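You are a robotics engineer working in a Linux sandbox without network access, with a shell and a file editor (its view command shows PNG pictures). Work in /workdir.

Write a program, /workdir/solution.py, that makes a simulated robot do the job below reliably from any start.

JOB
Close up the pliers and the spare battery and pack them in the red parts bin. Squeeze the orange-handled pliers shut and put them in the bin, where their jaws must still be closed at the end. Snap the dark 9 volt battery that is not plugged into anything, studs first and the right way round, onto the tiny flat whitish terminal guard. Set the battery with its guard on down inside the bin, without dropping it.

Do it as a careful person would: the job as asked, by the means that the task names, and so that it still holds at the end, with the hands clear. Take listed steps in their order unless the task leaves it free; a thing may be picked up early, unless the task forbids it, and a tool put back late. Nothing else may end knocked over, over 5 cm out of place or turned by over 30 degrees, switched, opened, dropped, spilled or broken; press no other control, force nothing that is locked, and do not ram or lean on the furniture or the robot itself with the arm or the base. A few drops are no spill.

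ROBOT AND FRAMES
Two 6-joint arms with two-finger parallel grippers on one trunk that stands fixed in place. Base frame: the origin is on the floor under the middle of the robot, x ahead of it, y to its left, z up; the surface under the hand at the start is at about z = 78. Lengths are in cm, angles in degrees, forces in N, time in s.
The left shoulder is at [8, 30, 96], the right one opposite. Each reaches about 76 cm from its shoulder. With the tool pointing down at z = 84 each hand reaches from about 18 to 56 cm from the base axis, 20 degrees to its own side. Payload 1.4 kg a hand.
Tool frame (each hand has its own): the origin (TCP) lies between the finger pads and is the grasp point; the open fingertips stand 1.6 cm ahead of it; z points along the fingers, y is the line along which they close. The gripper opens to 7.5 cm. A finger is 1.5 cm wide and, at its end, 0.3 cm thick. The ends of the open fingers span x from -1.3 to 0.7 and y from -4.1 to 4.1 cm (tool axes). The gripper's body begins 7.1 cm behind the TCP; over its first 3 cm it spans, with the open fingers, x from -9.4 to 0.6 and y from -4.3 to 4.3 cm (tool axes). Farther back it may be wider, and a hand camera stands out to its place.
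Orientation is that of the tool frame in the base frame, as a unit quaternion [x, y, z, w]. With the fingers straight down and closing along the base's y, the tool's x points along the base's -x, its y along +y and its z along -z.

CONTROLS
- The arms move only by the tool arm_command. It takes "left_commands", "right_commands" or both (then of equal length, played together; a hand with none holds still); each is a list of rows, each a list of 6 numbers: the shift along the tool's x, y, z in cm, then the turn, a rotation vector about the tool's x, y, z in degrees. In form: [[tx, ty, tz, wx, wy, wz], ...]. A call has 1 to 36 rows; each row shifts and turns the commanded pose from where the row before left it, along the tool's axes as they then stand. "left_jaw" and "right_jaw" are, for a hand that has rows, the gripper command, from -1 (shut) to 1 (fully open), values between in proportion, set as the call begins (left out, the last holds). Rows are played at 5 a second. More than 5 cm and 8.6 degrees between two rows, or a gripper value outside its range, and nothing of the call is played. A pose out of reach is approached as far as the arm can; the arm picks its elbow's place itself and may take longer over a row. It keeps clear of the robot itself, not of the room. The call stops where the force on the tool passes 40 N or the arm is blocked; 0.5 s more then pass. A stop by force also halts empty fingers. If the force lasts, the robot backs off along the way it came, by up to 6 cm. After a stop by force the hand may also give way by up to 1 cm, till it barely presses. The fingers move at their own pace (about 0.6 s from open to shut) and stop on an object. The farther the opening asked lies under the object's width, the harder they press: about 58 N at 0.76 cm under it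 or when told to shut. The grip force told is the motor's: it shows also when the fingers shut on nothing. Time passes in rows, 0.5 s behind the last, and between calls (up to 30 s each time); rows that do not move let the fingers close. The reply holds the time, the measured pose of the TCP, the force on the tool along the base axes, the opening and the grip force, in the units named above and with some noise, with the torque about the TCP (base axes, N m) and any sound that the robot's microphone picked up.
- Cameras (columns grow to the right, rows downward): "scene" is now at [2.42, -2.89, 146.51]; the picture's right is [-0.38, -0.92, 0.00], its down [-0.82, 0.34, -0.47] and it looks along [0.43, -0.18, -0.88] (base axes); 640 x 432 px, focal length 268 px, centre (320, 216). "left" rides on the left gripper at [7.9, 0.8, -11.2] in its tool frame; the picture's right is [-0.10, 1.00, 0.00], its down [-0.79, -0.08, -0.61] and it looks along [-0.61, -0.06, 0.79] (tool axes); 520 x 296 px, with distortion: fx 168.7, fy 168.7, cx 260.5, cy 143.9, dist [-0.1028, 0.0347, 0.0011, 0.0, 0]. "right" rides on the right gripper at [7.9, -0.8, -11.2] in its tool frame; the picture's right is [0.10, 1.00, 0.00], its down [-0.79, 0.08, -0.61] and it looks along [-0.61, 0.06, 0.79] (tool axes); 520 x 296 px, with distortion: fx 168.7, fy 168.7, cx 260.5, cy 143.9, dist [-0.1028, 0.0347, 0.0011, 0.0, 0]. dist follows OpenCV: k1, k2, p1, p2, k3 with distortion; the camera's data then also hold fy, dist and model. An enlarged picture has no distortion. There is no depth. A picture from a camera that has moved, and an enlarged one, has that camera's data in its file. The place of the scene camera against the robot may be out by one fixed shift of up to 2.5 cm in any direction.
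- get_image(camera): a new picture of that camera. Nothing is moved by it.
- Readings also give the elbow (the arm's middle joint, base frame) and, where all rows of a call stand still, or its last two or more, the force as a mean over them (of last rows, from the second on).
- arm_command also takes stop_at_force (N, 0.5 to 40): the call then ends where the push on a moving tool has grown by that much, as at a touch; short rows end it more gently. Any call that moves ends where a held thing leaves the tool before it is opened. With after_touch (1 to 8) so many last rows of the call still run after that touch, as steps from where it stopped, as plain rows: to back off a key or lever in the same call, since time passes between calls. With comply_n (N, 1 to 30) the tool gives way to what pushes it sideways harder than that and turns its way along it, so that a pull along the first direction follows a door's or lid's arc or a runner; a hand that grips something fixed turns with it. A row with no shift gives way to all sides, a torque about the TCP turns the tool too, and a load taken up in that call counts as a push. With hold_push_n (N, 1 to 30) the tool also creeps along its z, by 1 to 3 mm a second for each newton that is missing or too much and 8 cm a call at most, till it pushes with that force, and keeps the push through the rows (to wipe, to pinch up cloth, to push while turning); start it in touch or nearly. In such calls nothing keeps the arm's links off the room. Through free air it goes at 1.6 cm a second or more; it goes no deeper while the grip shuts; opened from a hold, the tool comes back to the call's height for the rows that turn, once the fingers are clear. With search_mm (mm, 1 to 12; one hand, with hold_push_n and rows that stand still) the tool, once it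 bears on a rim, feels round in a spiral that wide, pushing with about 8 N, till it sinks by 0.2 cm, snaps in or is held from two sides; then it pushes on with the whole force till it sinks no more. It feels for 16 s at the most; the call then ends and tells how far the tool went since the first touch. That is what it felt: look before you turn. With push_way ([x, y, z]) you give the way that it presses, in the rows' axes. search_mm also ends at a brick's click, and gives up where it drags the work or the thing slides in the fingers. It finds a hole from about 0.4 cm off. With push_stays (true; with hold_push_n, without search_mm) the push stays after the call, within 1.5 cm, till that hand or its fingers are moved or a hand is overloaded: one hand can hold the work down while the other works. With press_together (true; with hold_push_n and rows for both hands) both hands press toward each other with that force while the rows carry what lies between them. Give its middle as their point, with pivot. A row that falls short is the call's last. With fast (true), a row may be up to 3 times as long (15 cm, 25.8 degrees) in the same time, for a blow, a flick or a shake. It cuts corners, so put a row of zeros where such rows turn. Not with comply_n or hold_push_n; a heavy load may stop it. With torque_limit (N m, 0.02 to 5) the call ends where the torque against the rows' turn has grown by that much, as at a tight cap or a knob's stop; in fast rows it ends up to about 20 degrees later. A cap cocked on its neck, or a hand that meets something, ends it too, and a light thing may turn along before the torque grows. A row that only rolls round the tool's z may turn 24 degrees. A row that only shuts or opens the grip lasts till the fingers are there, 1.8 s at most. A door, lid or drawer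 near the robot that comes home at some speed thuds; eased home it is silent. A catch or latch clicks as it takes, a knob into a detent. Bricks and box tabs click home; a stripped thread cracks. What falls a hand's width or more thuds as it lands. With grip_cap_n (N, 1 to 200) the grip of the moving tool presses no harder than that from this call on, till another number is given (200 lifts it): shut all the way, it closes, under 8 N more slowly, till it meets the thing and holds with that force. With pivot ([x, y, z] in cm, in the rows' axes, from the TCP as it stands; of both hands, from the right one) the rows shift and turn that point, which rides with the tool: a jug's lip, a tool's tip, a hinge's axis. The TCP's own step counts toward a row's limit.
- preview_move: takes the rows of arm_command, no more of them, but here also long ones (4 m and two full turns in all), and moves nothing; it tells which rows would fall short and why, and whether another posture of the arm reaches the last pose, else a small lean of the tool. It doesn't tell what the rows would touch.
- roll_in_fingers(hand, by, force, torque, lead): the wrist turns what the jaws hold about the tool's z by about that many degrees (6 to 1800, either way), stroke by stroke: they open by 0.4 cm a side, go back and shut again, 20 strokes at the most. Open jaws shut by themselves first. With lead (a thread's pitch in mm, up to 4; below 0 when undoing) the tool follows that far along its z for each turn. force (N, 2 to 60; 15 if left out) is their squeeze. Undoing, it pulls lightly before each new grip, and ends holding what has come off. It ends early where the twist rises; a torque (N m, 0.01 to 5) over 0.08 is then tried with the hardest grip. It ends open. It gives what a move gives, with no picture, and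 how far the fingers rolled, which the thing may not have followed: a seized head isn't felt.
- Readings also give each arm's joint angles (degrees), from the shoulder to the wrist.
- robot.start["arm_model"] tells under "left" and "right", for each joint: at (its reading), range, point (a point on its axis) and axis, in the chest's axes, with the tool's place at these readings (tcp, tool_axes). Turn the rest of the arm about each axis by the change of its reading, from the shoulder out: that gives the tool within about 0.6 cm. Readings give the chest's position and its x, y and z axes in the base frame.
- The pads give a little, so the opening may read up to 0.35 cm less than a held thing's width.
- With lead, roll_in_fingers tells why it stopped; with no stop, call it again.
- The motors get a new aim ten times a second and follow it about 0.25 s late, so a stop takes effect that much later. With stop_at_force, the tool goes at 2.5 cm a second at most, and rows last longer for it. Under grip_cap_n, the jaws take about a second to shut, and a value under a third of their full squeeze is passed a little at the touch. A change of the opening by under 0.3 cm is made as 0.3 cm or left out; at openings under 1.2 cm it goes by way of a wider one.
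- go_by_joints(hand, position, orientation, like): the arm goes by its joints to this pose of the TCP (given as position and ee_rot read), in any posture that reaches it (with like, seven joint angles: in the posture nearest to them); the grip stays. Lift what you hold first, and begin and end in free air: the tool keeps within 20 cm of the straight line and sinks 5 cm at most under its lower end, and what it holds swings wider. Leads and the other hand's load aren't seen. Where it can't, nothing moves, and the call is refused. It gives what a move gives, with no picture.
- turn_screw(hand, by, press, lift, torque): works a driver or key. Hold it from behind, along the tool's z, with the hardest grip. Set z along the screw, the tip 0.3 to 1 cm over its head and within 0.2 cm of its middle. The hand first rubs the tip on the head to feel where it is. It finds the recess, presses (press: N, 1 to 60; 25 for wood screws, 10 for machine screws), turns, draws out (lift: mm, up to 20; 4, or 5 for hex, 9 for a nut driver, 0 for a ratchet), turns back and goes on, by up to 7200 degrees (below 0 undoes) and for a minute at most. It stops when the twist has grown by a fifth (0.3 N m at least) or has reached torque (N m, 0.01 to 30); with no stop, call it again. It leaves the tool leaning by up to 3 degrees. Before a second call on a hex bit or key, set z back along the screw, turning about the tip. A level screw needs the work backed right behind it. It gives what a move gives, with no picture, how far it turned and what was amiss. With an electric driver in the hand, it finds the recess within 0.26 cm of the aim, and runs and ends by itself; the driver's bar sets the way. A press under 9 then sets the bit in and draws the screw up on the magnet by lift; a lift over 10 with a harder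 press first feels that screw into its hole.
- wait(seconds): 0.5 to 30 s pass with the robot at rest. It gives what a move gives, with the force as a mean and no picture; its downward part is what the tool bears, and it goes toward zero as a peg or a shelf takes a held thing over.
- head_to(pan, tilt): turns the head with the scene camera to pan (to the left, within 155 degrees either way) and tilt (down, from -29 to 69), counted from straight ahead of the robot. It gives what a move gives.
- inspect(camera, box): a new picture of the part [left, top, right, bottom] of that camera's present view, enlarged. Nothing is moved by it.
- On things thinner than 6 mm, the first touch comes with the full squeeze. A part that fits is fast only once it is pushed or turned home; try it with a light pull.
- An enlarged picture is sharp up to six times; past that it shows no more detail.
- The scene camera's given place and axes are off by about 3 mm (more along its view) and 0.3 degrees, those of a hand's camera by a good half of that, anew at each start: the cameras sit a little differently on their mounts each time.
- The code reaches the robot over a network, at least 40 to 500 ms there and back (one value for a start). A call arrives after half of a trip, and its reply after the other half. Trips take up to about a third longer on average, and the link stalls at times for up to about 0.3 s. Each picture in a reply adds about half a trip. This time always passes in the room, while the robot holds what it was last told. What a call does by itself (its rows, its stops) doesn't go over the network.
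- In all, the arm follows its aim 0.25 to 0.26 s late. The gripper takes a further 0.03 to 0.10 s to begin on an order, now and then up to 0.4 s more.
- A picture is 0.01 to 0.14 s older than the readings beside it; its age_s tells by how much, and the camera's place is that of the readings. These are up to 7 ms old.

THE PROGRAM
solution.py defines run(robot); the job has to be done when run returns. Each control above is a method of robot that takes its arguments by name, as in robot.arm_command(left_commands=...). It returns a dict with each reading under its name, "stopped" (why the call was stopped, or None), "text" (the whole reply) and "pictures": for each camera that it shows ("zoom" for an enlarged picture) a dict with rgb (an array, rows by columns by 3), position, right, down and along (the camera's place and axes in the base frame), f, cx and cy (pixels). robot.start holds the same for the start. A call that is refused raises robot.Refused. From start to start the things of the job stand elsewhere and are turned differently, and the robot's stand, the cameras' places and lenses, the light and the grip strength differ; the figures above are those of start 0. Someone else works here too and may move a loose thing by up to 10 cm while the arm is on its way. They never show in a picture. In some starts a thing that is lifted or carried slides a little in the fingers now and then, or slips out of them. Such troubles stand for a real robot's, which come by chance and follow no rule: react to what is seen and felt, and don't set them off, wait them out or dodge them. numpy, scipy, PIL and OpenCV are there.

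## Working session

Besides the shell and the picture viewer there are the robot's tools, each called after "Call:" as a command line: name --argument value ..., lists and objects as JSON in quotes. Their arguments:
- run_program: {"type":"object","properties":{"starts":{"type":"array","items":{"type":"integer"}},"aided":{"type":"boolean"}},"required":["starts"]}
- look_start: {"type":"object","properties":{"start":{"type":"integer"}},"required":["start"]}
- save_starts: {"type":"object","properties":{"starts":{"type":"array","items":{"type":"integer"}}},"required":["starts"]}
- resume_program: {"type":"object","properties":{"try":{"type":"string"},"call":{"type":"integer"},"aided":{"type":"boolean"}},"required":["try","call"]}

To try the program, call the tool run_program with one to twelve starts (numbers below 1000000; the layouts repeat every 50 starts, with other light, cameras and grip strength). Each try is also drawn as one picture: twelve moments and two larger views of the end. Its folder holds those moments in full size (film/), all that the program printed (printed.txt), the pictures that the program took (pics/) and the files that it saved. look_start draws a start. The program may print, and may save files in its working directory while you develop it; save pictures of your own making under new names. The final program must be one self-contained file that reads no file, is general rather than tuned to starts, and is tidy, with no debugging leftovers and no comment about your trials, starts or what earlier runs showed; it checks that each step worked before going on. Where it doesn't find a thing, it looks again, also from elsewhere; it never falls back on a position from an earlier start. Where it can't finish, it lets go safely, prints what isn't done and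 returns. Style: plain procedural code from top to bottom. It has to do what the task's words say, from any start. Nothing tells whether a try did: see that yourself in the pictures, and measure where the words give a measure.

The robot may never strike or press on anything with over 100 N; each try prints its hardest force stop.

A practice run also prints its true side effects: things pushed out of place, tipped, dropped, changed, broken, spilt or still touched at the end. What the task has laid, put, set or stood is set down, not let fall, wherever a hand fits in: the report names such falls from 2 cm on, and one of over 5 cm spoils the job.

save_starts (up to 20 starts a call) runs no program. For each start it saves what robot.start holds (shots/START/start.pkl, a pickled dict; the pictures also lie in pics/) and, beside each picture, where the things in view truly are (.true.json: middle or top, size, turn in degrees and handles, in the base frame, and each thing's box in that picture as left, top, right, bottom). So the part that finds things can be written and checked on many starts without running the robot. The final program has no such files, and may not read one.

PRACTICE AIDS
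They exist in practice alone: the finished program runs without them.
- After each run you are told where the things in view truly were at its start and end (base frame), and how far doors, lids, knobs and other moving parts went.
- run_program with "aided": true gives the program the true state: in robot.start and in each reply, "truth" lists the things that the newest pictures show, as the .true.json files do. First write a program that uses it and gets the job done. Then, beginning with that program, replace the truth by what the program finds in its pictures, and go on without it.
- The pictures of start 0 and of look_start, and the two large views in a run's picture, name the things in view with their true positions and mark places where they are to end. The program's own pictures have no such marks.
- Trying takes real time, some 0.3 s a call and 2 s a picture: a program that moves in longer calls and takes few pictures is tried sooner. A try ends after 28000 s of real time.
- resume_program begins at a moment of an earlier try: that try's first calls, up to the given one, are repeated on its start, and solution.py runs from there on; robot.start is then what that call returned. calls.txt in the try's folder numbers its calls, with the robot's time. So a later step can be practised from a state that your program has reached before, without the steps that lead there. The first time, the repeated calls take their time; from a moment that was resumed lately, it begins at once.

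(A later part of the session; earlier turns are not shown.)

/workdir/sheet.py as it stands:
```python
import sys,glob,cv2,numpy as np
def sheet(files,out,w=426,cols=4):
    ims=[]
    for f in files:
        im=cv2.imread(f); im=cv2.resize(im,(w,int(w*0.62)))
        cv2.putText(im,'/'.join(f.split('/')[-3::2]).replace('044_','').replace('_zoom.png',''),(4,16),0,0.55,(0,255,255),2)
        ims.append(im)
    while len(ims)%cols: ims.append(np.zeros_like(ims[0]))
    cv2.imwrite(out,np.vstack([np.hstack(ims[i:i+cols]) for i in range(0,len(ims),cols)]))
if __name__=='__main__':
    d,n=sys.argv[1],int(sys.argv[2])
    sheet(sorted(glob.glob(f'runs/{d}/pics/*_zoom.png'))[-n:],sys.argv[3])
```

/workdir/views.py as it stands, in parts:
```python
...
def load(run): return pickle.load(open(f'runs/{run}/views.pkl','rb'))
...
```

Call:
run_program --starts '[437,411,505,514,522,526,530,534,538,544,547,519]'

```text
start 437: the program ran to its end; ended at 884 s after 604 calls; force stops 0; side effects: none; picture: runs/049_start437/film.png
truly, at the start (base frame, cm): pliers handle middle [37.2, -15.2, 78.9], turned to 30.0 degrees (shut 0.0, open 30.0); orange combination pliers middle [42.4, -13.6, 78.9], turned -67.0 degrees; battery terminal guard middle [58.0, 12.2, 78.3], turned 144.0 degrees; spare 9 volt battery middle [63.0, 20.0, 80.3], turned -90.0 degrees; red parts bin middle [63.9, -8.0, 84.2], turned 176.0 degrees; cream surface socket middle [79.9, 30.8, 80.0], turned -84.0 degrees; light blue cable middle [82.6, -35.9, 78.8]
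truly, at the end (base frame, cm): pliers handle middle [64.5, -6.6, 79.3], turned to 0.0 degrees (shut 0.0, open 30.0); orange combination pliers middle [67.1, -8.4, 79.3], turned -86.0 degrees; spare 9 volt battery middle [59.8, -11.4, 81.1], turned 90.0 degrees; red parts bin middle [63.3, -8.0, 84.2], turned 176.0 degrees
truly, parts that move: pliers handle turns from 0 (shut) to 30 (open) degrees: 30 at the start, -0 to 30 on the way, 0 at the end; white switch third rocker turns from -7 (shut) to 7 (open) degrees: 7 at the start, 7 to 7 on the way, 7 at the end; white switch second rocker turns from -7 (shut) to 7 (open) degrees: 7 at the start, 7 to 7 on the way, 7 at the end; white switch first rocker turns from -7 (shut) to 7 (open) degrees: -7 at the start, -7 to -7 on the way, -7 at the end
Trouble: the fingers did not get down beside the battery.
Done.

start 411: the program ran to its end; ended at 1069 s after 897 calls; force stops 0; side effects: none; picture: runs/049_start411/film.png
truly, at the start (base frame, cm): pliers handle middle [35.7, -11.6, 78.9], turned to 30.0 degrees (shut 0.0, open 30.0); orange combination pliers middle [41.2, -11.4, 78.9], turned -82.0 degrees; battery terminal guard middle [60.1, 12.5, 78.3], turned 157.0 degrees; spare 9 volt battery middle [63.0, 20.0, 80.3], turned -90.0 degrees; red parts bin middle [65.0, -7.0, 84.2], turned 0.0 degrees; cream surface socket middle [79.9, 30.8, 80.0], turned -84.0 degrees; light blue cable middle [82.6, -35.9, 78.8]
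truly, at the end (base frame, cm): pliers handle middle [64.2, -8.2, 79.3], turned to 0.0 degrees (shut 0.0, open 30.0); orange combination pliers middle [66.5, -10.4, 79.3], turned -95.0 degrees; spare 9 volt battery middle [58.9, -15.2, 81.1], turned -174.0 degrees; red parts bin middle [63.4, -9.2, 84.2], turned -4.0 degrees
truly, parts that move: pliers handle turns from 0 (shut) to 30 (open) degrees: 30 at the start, -0 to 30 on the way, 0 at the end; white switch first rocker turns from -7 (shut) to 7 (open) degrees: -7 at the start, -7 to -7 on the way, -7 at the end; white switch third rocker turns from -7 (shut) to 7 (open) degrees: 7 at the start, 7 to 7 on the way, 7 at the end; white switch second rocker turns from -7 (shut) to 7 (open) degrees: 7 at the start, 7 to 7 on the way, 7 at the end
Trouble: the pliers did not come down in the right place.
Trouble: the right hand was held up.
Trouble: the right hand was held up.
Trouble: the guard cannot be seen in the expected place.
Done.

start 505: the program ran to its end; ended at 558 s after 450 calls; force stops 0; side effects: none; picture: runs/049_start505/film.png
truly, at the start (base frame, cm): pliers handle middle [46.7, -23.1, 78.9], turned to 30.0 degrees (shut 0.0, open 30.0); orange combination pliers middle [48.9, -28.1, 78.9], turned -150.0 degrees; battery terminal guard middle [44.9, 9.8, 78.3], turned 46.0 degrees; spare 9 volt battery middle [58.0, 20.0, 80.3], turned -90.0 degrees; short red wire middle [64.5, -26.6, 78.2], turned -116.0 degrees; red parts bin middle [59.5, -4.9, 84.2], turned 8.0 degrees; cream surface socket middle [74.9, 30.8, 80.0], turned -84.0 degrees; light blue cable middle [77.6, -35.9, 78.8]; white cable middle [80.4, -40.0, 79.2]; tall blue housing middle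 [66.5, 63.5, 81.2], turned -104.0 degrees
truly, at the end (base frame, cm): pliers handle middle [60.7, -3.1, 79.3], turned to 0.0 degrees (shut 0.0, open 30.0); orange combination pliers middle [63.4, -4.8, 79.3], turned -84.0 degrees; battery terminal guard middle [59.6, -12.1, 78.7], turned 96.0 degrees; spare 9 volt battery middle [59.6, -12.1, 81.1], turned 96.0 degrees; tall blue housing middle [66.5, 63.5, 81.2], turned -104.0 degrees; cream surface socket middle [74.9, 30.8, 80.0], turned -84.0 degrees; red parts bin middle [59.5, -4.9, 84.2], turned 8.0 degrees
truly, parts that move: pliers handle turns from 0 (shut) to 30 (open) degrees: 30 at the start, -0 to 30 on the way, 0 at the end; white switch first rocker turns from -7 (shut) to 7 (open) degrees: -7 at the start, -7 to -7 on the way, -7 at the end; white switch second rocker turns from -7 (shut) to 7 (open) degrees: 7 at the start, 7 to 7 on the way, 7 at the end; white switch third rocker turns from -7 (shut) to 7 (open) degrees: 7 at the start, 7 to 7 on the way, 7 at the end
Trouble: the pliers cannot be seen in the expected place.
Done.

start 514: the program ran to its end; ended at 672 s after 502 calls; force stops 0; side effects: none; picture: runs/049_start514/film.png
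truly, at the start (base frame, cm): pliers handle middle [37.9, -11.8, 78.9], turned to 30.0 degrees (shut 0.0, open 30.0); orange combination pliers middle [43.2, -13.1, 78.9], turned -98.0 degrees; battery terminal guard middle [38.5, 16.9, 78.3], turned 139.0 degrees; spare 9 volt battery middle [58.0, 20.0, 80.3], turned -90.0 degrees; short red wire middle [64.5, -26.6, 78.2], turned -116.0 degrees; red parts bin middle [60.0, -7.0, 84.2], turned 0.0 degrees; cream surface socket middle [74.9, 30.8, 80.0], turned -84.0 degrees; light blue cable middle [77.6, -35.9, 78.8]; white cable middle [80.4, -40.0, 79.2]; tall blue housing middle [66.5, 63.5, 81.2], turned -104.0 degrees; clear-handled screwdriver middle [78.4, -5.5, 78.8], turned 17.0 degrees; white switch third rocker middle [75.0, 4.2, 80.4], turned to 7.0 degrees (shut -7.0, open 7.0)
truly, at the end (base frame, cm): pliers handle middle [62.3, -5.7, 79.3], turned to 0.0 degrees (shut 0.0, open 30.0); orange combination pliers middle [64.7, -7.8, 79.3], turned -93.0 degrees; battery terminal guard middle [59.5, -14.3, 78.7], turned 100.0 degrees; tall blue housing middle [66.5, 63.5, 81.2], turned -104.0 degrees; red parts bin middle [61.0, -7.2, 84.2], turned 0.0 degrees; cream surface socket middle [74.9, 30.8, 80.0], turned -84.0 degrees
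truly, parts that move: pliers handle turns from 0 (shut) to 30 (open) degrees: 30 at the start, -0 to 30 on the way, 0 at the end; white switch third rocker turns from -7 (shut) to 7 (open) degrees: 7 at the start, 7 to 7 on the way, 7 at the end; white switch second rocker turns from -7 (shut) to 7 (open) degrees: 7 at the start, 7 to 7 on the way, 7 at the end; white switch first rocker turns from -7 (shut) to 7 (open) degrees: -7 at the start, -7 to -7 on the way, -7 at the end
Done.

start 522: the program ran to its end; ended at 732 s after 488 calls; force stops 0; side effects: none; picture: runs/049_start522/film.png
truly, at the start (base frame, cm): pliers handle middle [32.0, -14.5, 78.9], turned to 30.0 degrees (shut 0.0, open 30.0); orange combination pliers middle [37.4, -15.5, 78.9], turned -95.0 degrees; battery terminal guard middle [43.0, 4.3, 78.3], turned 51.0 degrees; spare 9 volt battery middle [53.0, 20.0, 80.3], turned -90.0 degrees; short red wire middle [59.5, -26.6, 78.2], turned -116.0 degrees; red parts bin middle [55.0, -7.0, 84.2], turned 0.0 degrees; cream surface socket middle [69.9, 30.8, 80.0], turned -84.0 degrees; light blue cable middle [72.6, -35.9, 78.8]; white cable middle [75.4, -40.0, 79.2]; clear-handled screwdriver middle [73.4, -5.5, 78.8], turned 17.0 degrees; tall blue housing middle [61.5, 63.5, 81.2], turned -104.0 degrees; white switch third rocker middle [70.0, 4.2, 80.4], turned to 7.0 degrees (shut -7.0, open 7.0); white switch second rocker middle [71.9, 4.1, 80.4], turned to 7.0 degrees (shut -7.0, open 7.0); white triple switch middle [71.9, 4.1, 79.2], turned -93.0 degrees; dark blue cable middle [80.2, -41.0, 78.3]; white switch first rocker middle [73.9, 4.0, 80.4], turned to -7.0 degrees (shut -7.0, open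 7.0)
truly, at the end (base frame, cm): pliers handle middle [54.6, -5.1, 79.3], turned to 0.0 degrees (shut 0.0, open 30.0); orange combination pliers middle [57.2, -6.9, 79.3], turned -87.0 degrees; battery terminal guard middle [51.5, -13.6, 78.7], turned -91.0 degrees; cream surface socket middle [69.9, 30.8, 80.0], turned -84.0 degrees; tall blue housing middle [61.5, 63.5, 81.2], turned -104.0 degrees; red parts bin middle [55.0, -7.0, 84.2], turned 0.0 degrees; light blue cable middle [72.6, -35.9, 78.8]; white cable middle [75.4, -40.0, 79.2]
truly, parts that move: pliers handle turns from 0 (shut) to 30 (open) degrees: 30 at the start, -0 to 30 on the way, 0 at the end; white switch third rocker turns from -7 (shut) to 7 (open) degrees: 7 at the start, 7 to 7 on the way, 7 at the end; white switch second rocker turns from -7 (shut) to 7 (open) degrees: 7 at the start, 7 to 7 on the way, 7 at the end; white switch first rocker turns from -7 (shut) to 7 (open) degrees: -7 at the start, -7 to -7 on the way, -7 at the end
Done.

start 526: the program ran to its end; ended at 596 s after 505 calls; force stops 0; side effects: none; picture: runs/049_start526/film.png
truly, at the start (base frame, cm): pliers handle middle [33.2, -16.0, 78.9], turned to 30.0 degrees (shut 0.0, open 30.0); orange combination pliers middle [38.4, -14.6, 78.9], turned -69.0 degrees; battery terminal guard middle [42.8, 13.2, 78.3], turned 42.0 degrees; spare 9 volt battery middle [58.0, 25.0, 80.3], turned -90.0 degrees; short red wire middle [64.5, -21.6, 78.2], turned -116.0 degrees; red parts bin middle [60.0, -2.0, 84.2], turned 0.0 degrees; cream surface socket middle [74.9, 35.8, 80.0], turned -84.0 degrees; light blue cable middle [77.6, -30.9, 78.8]; white cable middle [80.4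, -35.0, 79.2]; white triple switch middle [76.9, 9.1, 79.2], turned -93.0 degrees
truly, at the end (base frame, cm): pliers handle middle [61.5, -0.1, 79.3], turned to 0.0 degrees (shut 0.0, open 30.0); orange combination pliers middle [63.9, -2.1, 79.3], turned -91.0 degrees; battery terminal guard middle [57.2, -9.1, 78.7], turned -172.0 degrees; spare 9 volt battery middle [57.2, -9.1, 81.1], turned -171.0 degrees; cream surface socket middle [74.9, 35.8, 80.0], turned -84.0 degrees
truly, parts that move: pliers handle turns from 0 (shut) to 30 (open) degrees: 30 at the start, -0 to 30 on the way, 0 at the end; white switch first rocker turns from -7 (shut) to 7 (open) degrees: -7 at the start, -7 to -7 on the way, -7 at the end; white switch second rocker turns from -7 (shut) to 7 (open) degrees: 7 at the start, 7 to 7 on the way, 7 at the end; white switch third rocker turns from -7 (shut) to 7 (open) degrees: 7 at the start, 7 to 7 on the way, 7 at the end
Trouble: the pliers cannot be seen in the expected place.
Done.

start 530: the program ran to its end; ended at 614 s after 494 calls; force stops 0; side effects: none; picture: runs/049_start530/film.png
truly, at the start (base frame, cm): pliers handle middle [34.2, -29.7, 78.9], turned to 30.0 degrees (shut 0.0, open 30.0); orange combination pliers middle [39.5, -28.8, 78.9], turned -74.0 degrees; battery terminal guard middle [37.4, 11.9, 78.3], turned 56.0 degrees; spare 9 volt battery middle [58.0, 15.0, 80.3], turned -90.0 degrees; red parts bin middle [60.0, -12.0, 84.2], turned 0.0 degrees; cream surface socket middle [74.9, 25.8, 80.0], turned -84.0 degrees; tall blue housing middle [66.5, 58.5, 81.2], turned -104.0 degrees; light blue cable middle [77.6, -40.9, 78.8]; clear-handled screwdriver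 middle [78.4, -10.5, 78.8], turned 17.0 degrees; white cable middle [80.4, -45.0, 79.2]
truly, at the end (base frame, cm): pliers handle middle [60.0, -10.3, 79.3], turned to 0.0 degrees (shut 0.0, open 30.0); orange combination pliers middle [62.7, -12.1, 79.3], turned -85.0 degrees; battery terminal guard middle [54.8, -16.4, 78.7], turned 88.0 degrees; red parts bin middle [60.0, -12.0, 84.2], turned 0.0 degrees; tall blue housing middle [66.5, 58.5, 81.2], turned -104.0 degrees
truly, parts that move: pliers handle turns from 0 (shut) to 30 (open) degrees: 30 at the start, -0 to 30 on the way, 0 at the end; white switch third rocker turns from -7 (shut) to 7 (open) degrees: 7 at the start, 7 to 7 on the way, 7 at the end; white switch second rocker turns from -7 (shut) to 7 (open) degrees: 7 at the start, 7 to 7 on the way, 7 at the end; white switch first rocker turns from -7 (shut) to 7 (open) degrees: -7 at the start, -7 to -7 on the way, -7 at the end
Trouble: the guard cannot be seen in the expected place.
Done.

start 534: the program ran to its end; ended at 661 s after 485 calls; force stops 0; side effects: none; picture: runs/049_start534/film.png
truly, at the start (base frame, cm): pliers handle middle [25.0, -24.8, 78.9], turned to 30.0 degrees (shut 0.0, open 30.0); orange combination pliers middle [28.9, -28.5, 78.9], turned -128.0 degrees; battery terminal guard middle [37.0, 0.4, 78.3], turned -167.0 degrees; spare 9 volt battery middle [48.0, 15.0, 80.3], turned -90.0 degrees; red parts bin middle [49.1, -15.3, 84.2], turned -170.0 degrees; cream surface socket middle [64.9, 25.8, 80.0], turned -84.0 degrees; tall blue housing middle [56.5, 58.5, 81.2], turned -104.0 degrees; light blue cable middle [67.6, -40.9, 78.8]; clear-handled screwdriver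 middle [68.4, -10.5, 78.8], turned 17.0 degrees; white switch third rocker middle [65.0, -0.8, 80.4], turned to 7.0 degrees (shut -7.0, open 7.0); white switch second rocker middle [66.9, -0.9, 80.4], turned to 7.0 degrees (shut -7.0, open 7.0); white triple switch middle [66.9, -0.9, 79.2], turned -93.0 degrees; white triple socket middle [81.3, 29.8, 80.0], turned -97.0 degrees; single-stripped white lead middle [66.5, -6.3, 78.2], turned -168.0 degrees; white switch first rocker middle [68.9, -1.0, 80.4], turned to -7.0 degrees (shut -7.0, open 7.0); white cable middle [70.4, -45.0, 79.2]
truly, at the end (base frame, cm): pliers handle middle [46.7, -14.5, 79.3], turned to -0.0 degrees (shut 0.0, open 30.0); orange combination pliers middle [49.6, -15.8, 79.3], turned -76.0 degrees; reject bin top [49.1, -15.3, 78.4], turned -170.0 degrees; battery terminal guard middle [53.8, -20.4, 78.7], turned -59.0 degrees; short red wire middle [54.5, -31.6, 78.2], turned -116.0 degrees; spare 9 volt battery middle [53.8, -20.4, 81.1], turned -58.0 degrees; red parts bin middle [49.1, -15.3, 84.2], turned -170.0 degrees; tall blue housing middle [56.5, 58.5, 81.2], turned -104.0 degrees; light blue cable middle [67.6, -40.9, 78.8]; cream surface socket middle [64.9, 25.8, 80.0], turned -84.0 degrees; white cable middle [70.4, -45.0, 79.2]; clear-handled screwdriver middle [68.4, -10.5, 78.8], turned 17.0 degrees; dark blue cable middle [75.2, -46.0, 78.3]
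truly, parts that move: pliers handle turns from 0 (shut) to 30 (open) degrees: 30 at the start, -0 to 30 on the way, -0 at the end; white switch third rocker turns from -7 (shut) to 7 (open) degrees: 7 at the start, 7 to 7 on the way, 7 at the end; white switch second rocker turns from -7 (shut) to 7 (open) degrees: 7 at the start, 7 to 7 on the way, 7 at the end; white switch first rocker turns from -7 (shut) to 7 (open) degrees: -7 at the start, -7 to -7 on the way, -7 at the end
Trouble: the right arm is at the end of its reach.
Done.

start 538: the program ran to its end; ended at 565 s after 463 calls; force stops 0; side effects: none; picture: runs/049_start538/film.png
truly, at the start (base frame, cm): pliers handle middle [31.2, -13.6, 78.9], turned to 30.0 degrees (shut 0.0, open 30.0); orange combination pliers middle [35.4, -10.1, 78.9], turned -45.0 degrees; battery terminal guard middle [42.3, 4.2, 78.3], turned 91.0 degrees; spare 9 volt battery middle [53.0, 20.0, 80.3], turned -90.0 degrees; short red wire middle [59.5, -26.6, 78.2], turned -116.0 degrees; red parts bin middle [55.0, -7.0, 84.2], turned 0.0 degrees; cream surface socket middle [69.9, 30.8, 80.0], turned -84.0 degrees; light blue cable middle [72.6, -35.9, 78.8]; white cable middle [75.4, -40.0, 79.2]; clear-handled screwdriver middle [73.4, -5.5, 78.8], turned 17.0 degrees; tall blue housing middle [61.5, 63.5, 81.2], turned -104.0 degrees; white triple switch middle [71.9, 4.1, 79.2], turned -93.0 degrees; dark blue cable middle [80.2, -41.0, 78.3]; white switch first rocker middle [73.9, 4.0, 80.4], turned to -7.0 degrees (shut -7.0, open 7.0)
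truly, at the end (base frame, cm): pliers handle middle [54.9, -5.7, 79.3], turned to -0.0 degrees (shut 0.0, open 30.0); orange combination pliers middle [57.6, -7.3, 79.3], turned -82.0 degrees; battery terminal guard middle [51.6, -13.1, 78.7], turned 91.0 degrees; spare 9 volt battery middle [51.6, -13.1, 81.1], turned 91.0 degrees; cream surface socket middle [69.9, 30.8, 80.0], turned -84.0 degrees; tall blue housing middle [61.5, 63.5, 81.2], turned -104.0 degrees; red parts bin middle [55.0, -7.0, 84.2], turned 0.0 degrees; light blue cable middle [72.6, -35.9, 78.8]; white cable middle [75.4, -40.0, 79.2]
truly, parts that move: pliers handle turns from 0 (shut) to 30 (open) degrees: 30 at the start, -0 to 30 on the way, -0 at the end; white switch first rocker turns from -7 (shut) to 7 (open) degrees: -7 at the start, -7 to -7 on the way, -7 at the end; white switch second rocker turns from -7 (shut) to 7 (open) degrees: 7 at the start, 7 to 7 on the way, 7 at the end; white switch third rocker turns from -7 (shut) to 7 (open) degrees: 7 at the start, 7 to 7 on the way, 7 at the end
Done.

start 544: the program ran to its end; ended at 652 s after 449 calls; force stops 0; side effects: none; picture: runs/049_start544/film.png
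truly, at the start (base frame, cm): pliers handle middle [28.7, -3.0, 78.9], turned to 30.0 degrees (shut 0.0, open 30.0); orange combination pliers middle [33.3, -6.0, 78.9], turned -117.0 degrees; battery terminal guard middle [44.0, 6.8, 78.3], turned -107.0 degrees; spare 9 volt battery middle [53.0, 25.0, 80.3], turned -90.0 degrees; short red wire middle [59.5, -21.6, 78.2], turned -116.0 degrees; cream surface socket middle [69.9, 35.8, 80.0], turned -84.0 degrees; red parts bin middle [55.0, -2.0, 84.2], turned 0.0 degrees; light blue cable middle [72.6, -30.9, 78.8]; white cable middle [75.4, -35.0, 79.2]; white triple switch middle [71.9, 9.1, 79.2], turned -93.0 degrees; dark blue cable middle [80.2, -36.0, 78.3]; tall blue housing middle [61.5, 68.5, 81.2], turned -104.0 degrees
truly, at the end (base frame, cm): pliers handle middle [55.8, -0.4, 79.3], turned to 0.0 degrees (shut 0.0, open 30.0); orange combination pliers middle [58.3, -2.3, 79.3], turned -88.0 degrees; battery terminal guard middle [51.9, 0.7, 78.7], turned -96.0 degrees; cream surface socket middle [69.9, 35.8, 80.0], turned -84.0 degrees; light blue cable middle [72.6, -30.9, 78.8]; tall blue housing middle [61.5, 68.5, 81.2], turned -104.0 degrees; spare 9 volt battery middle [51.9, 0.7, 81.1], turned -95.0 degrees; white cable middle [75.4, -35.0, 79.2]
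truly, parts that move: pliers handle turns from 0 (shut) to 30 (open) degrees: 30 at the start, -0 to 30 on the way, 0 at the end; white switch first rocker turns from -7 (shut) to 7 (open) degrees: -7 at the start, -7 to -7 on the way, -7 at the end; white switch second rocker turns from -7 (shut) to 7 (open) degrees: 7 at the start, 7 to 7 on the way, 7 at the end; white switch third rocker turns from -7 (shut) to 7 (open) degrees: 7 at the start, 7 to 7 on the way, 7 at the end
Done.

start 547: the program ran to its end; ended at 521 s after 421 calls; force stops 0; side effects: none; picture: runs/049_start547/film.png
truly, at the start (base frame, cm): pliers handle middle [26.7, -12.9, 78.9], turned to 30.0 degrees (shut 0.0, open 30.0); orange combination pliers middle [31.5, -15.4, 78.9], turned -111.0 degrees; battery terminal guard middle [38.4, 11.4, 78.3], turned 58.0 degrees; spare 9 volt battery middle [48.0, 25.0, 80.3], turned -90.0 degrees; cream surface socket middle [64.9, 35.8, 80.0], turned -84.0 degrees; light blue cable middle [67.6, -30.9, 78.8]; red parts bin middle [50.0, -2.0, 84.2], turned 0.0 degrees; white cable middle [70.4, -35.0, 79.2]; white triple switch middle [66.9, 9.1, 79.2], turned -93.0 degrees; dark blue cable middle [75.2, -36.0, 78.3]; clear-handled screwdriver middle [68.4, -0.5, 78.8], turned 17.0 degrees; tall blue housing middle [56.5, 68.5, 81.2], turned -104.0 degrees; royal blue cable middle [80.2, -42.3, 80.2]; black wire coil middle [80.4, -42.4, 80.1]; white triple socket middle [81.3, 39.8, 80.0], turned -97.0 degrees; royal blue wire coil middle [81.2, -41.0, 80.4]
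truly, at the end (base frame, cm): pliers handle middle [48.0, -0.2, 79.3], turned to 0.0 degrees (shut 0.0, open 30.0); orange combination pliers middle [50.7, -1.9, 79.3], turned -83.0 degrees; battery terminal guard middle [46.1, -8.2, 78.7], turned -86.0 degrees; cream surface socket middle [64.9, 35.8, 80.0], turned -84.0 degrees; spare 9 volt battery middle [46.1, -8.2, 81.1], turned -86.0 degrees; light blue cable middle [67.6, -30.9, 78.8]; white cable middle [70.4, -35.0, 79.2]; tall blue housing middle [56.5, 68.5, 81.2], turned -104.0 degrees; red parts bin middle [50.0, -2.0, 84.2], turned 0.0 degrees; dark blue cable middle [75.2, -36.0, 78.3]
truly, parts that move: pliers handle turns from 0 (shut) to 30 (open) degrees: 30 at the start, -0 to 30 on the way, 0 at the end; white switch first rocker turns from -7 (shut) to 7 (open) degrees: -7 at the start, -7 to -7 on the way, -7 at the end; white switch third rocker turns from -7 (shut) to 7 (open) degrees: 7 at the start, 7 to 7 on the way, 7 at the end; white switch second rocker turns from -7 (shut) to 7 (open) degrees: 7 at the start, 7 to 7 on the way, 7 at the end; earth terminal screw turns from 0 (shut) to 540 (open) degrees: 0 at the start, 0 to 0 on the way, 0 at the end
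Done.

start 519: the program ran to its end; ended at 462 s after 366 calls; force stops 0; side effects: none; picture: runs/049_start519/film.png
truly, at the start (base frame, cm): pliers handle middle [35.8, -15.2, 78.9], turned to 30.0 degrees (shut 0.0, open 30.0); orange combination pliers middle [41.3, -15.8, 78.9], turned -90.0 degrees; battery terminal guard middle [34.7, 15.6, 78.3], turned -22.0 degrees; spare 9 volt battery middle [53.0, 20.0, 80.3], turned -90.0 degrees; short red wire middle [59.5, -26.6, 78.2], turned -116.0 degrees; red parts bin middle [55.3, -6.2, 84.2], turned 3.0 degrees; cream surface socket middle [69.9, 30.8, 80.0], turned -84.0 degrees; light blue cable middle [72.6, -35.9, 78.8]; white cable middle [75.4, -40.0, 79.2]; clear-handled screwdriver middle [73.4, -5.5, 78.8], turned 17.0 degrees; tall blue housing middle [61.5, 63.5, 81.2], turned -104.0 degrees; white triple switch middle [71.9, 4.1, 79.2], turned -93.0 degrees; dark blue cable middle [80.2, -41.0, 78.3]; white switch first rocker middle [73.9, 4.0, 80.4], turned to -7.0 degrees (shut -7.0, open 7.0)
truly, at the end (base frame, cm): pliers handle middle [56.3, -4.4, 79.3], turned to -0.0 degrees (shut 0.0, open 30.0); orange combination pliers middle [58.8, -6.4, 79.3], turned -89.0 degrees; battery terminal guard middle [53.5, -12.7, 78.7], turned -174.0 degrees; spare 9 volt battery middle [53.5, -12.7, 81.1], turned -174.0 degrees; cream surface socket middle [69.9, 30.8, 80.0], turned -84.0 degrees; tall blue housing middle [61.5, 63.5, 81.2], turned -104.0 degrees; red parts bin middle [55.3, -6.2, 84.2], turned 3.0 degrees; light blue cable middle [72.6, -35.9, 78.8]; white cable middle [75.4, -40.0, 79.2]
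truly, parts that move: pliers handle turns from 0 (shut) to 30 (open) degrees: 30 at the start, -0 to 30 on the way, -0 at the end; white switch first rocker turns from -7 (shut) to 7 (open) degrees: -7 at the start, -7 to -7 on the way, -7 at the end; white switch second rocker turns from -7 (shut) to 7 (open) degrees: 7 at the start, 7 to 7 on the way, 7 at the end; white switch third rocker turns from -7 (shut) to 7 (open) degrees: 7 at the start, 7 to 7 on the way, 7 at the end
Done.
```

```bash
cd /workdir && python3 - <<'EOF'
import glob,json,cv2,numpy as np
from sheet import sheet
fs=[]
for s in (437,411,514,522,530):
    al=sorted(glob.glob(f'runs/049_start{s}/pics/*_zoom.png'),key=lambda f:int(f.split('/')[-1].split('_')[0]))
    cam=[json.load(open(f[:-4]+'.json'))['position'][2]<130 for f in al]
    # last survey begins at the last run of >=3 scene pictures
    k=max(i for i in range(len(al)-3) if not any(cam[i:i+3]) and any(cam[i+3:]))
    while not cam[k]: k-=1
    carry=[f for f,c in zip(al[:k+1],cam) if c][-9:][:1]
    end=[f for f,c in zip(al[k+1:],cam[k+1:]) if c]
    def red(f):
        b,g,r=cv2.imread(f).astype(float).transpose(2,0,1); return ((r>1.9*g)&(r>40)).mean()
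    end=sorted(sorted(end,key=red)[-3:])
    fs+=carry+(end*3)[:3]
sheet(fs,'/tmp/ends.png',w=430,cols=4)
EOF
cmp solution.py bak/solution_final3.py && cmp solution.py runs/049_start519/solution.py && echo "solution.py is the version last run"; grep -n -i -E "\bopen\(|pickle|truth|debug|TODO" solution.py; wc -l solution.py
```

```text
solution.py is the version last run
1528 solution.py
```

View /tmp/ends.png

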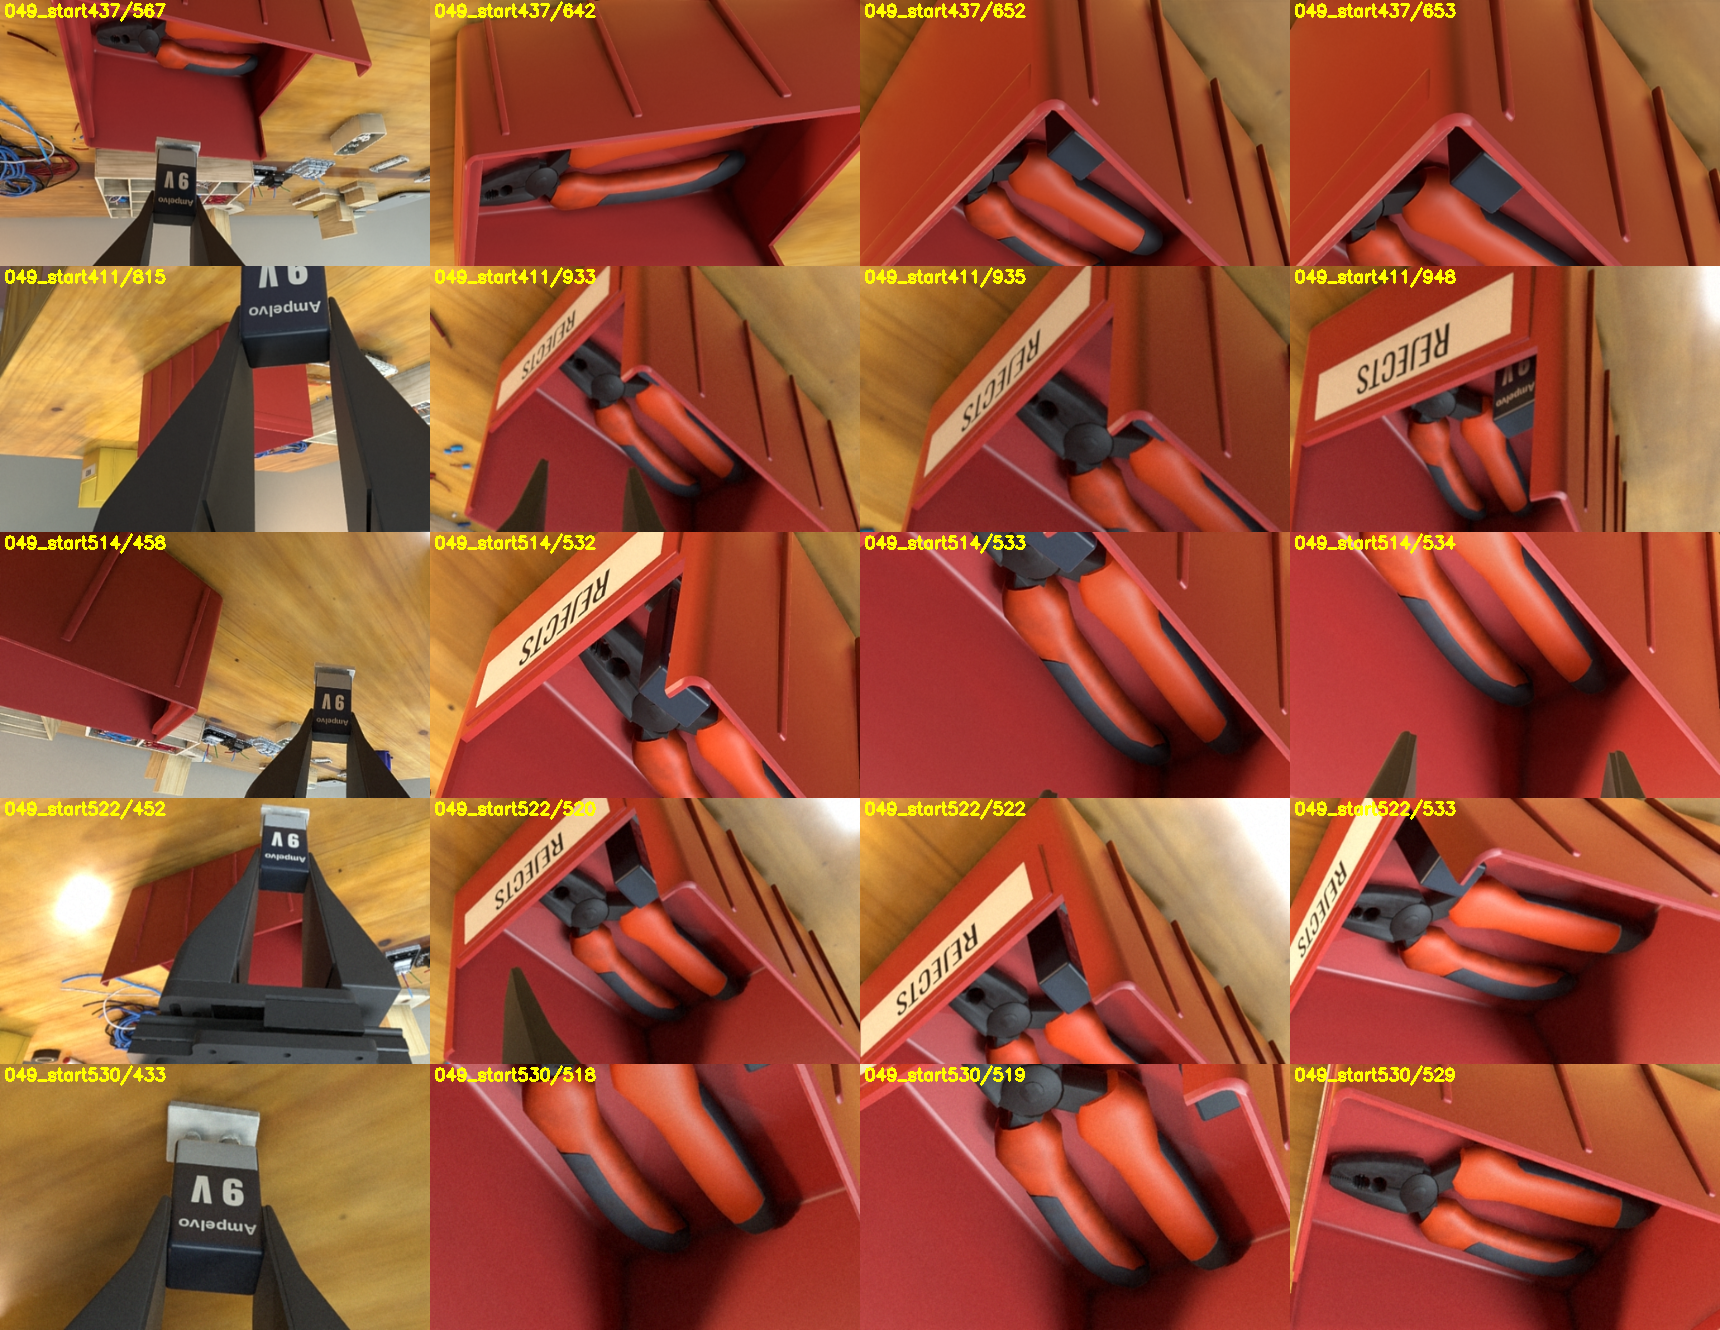

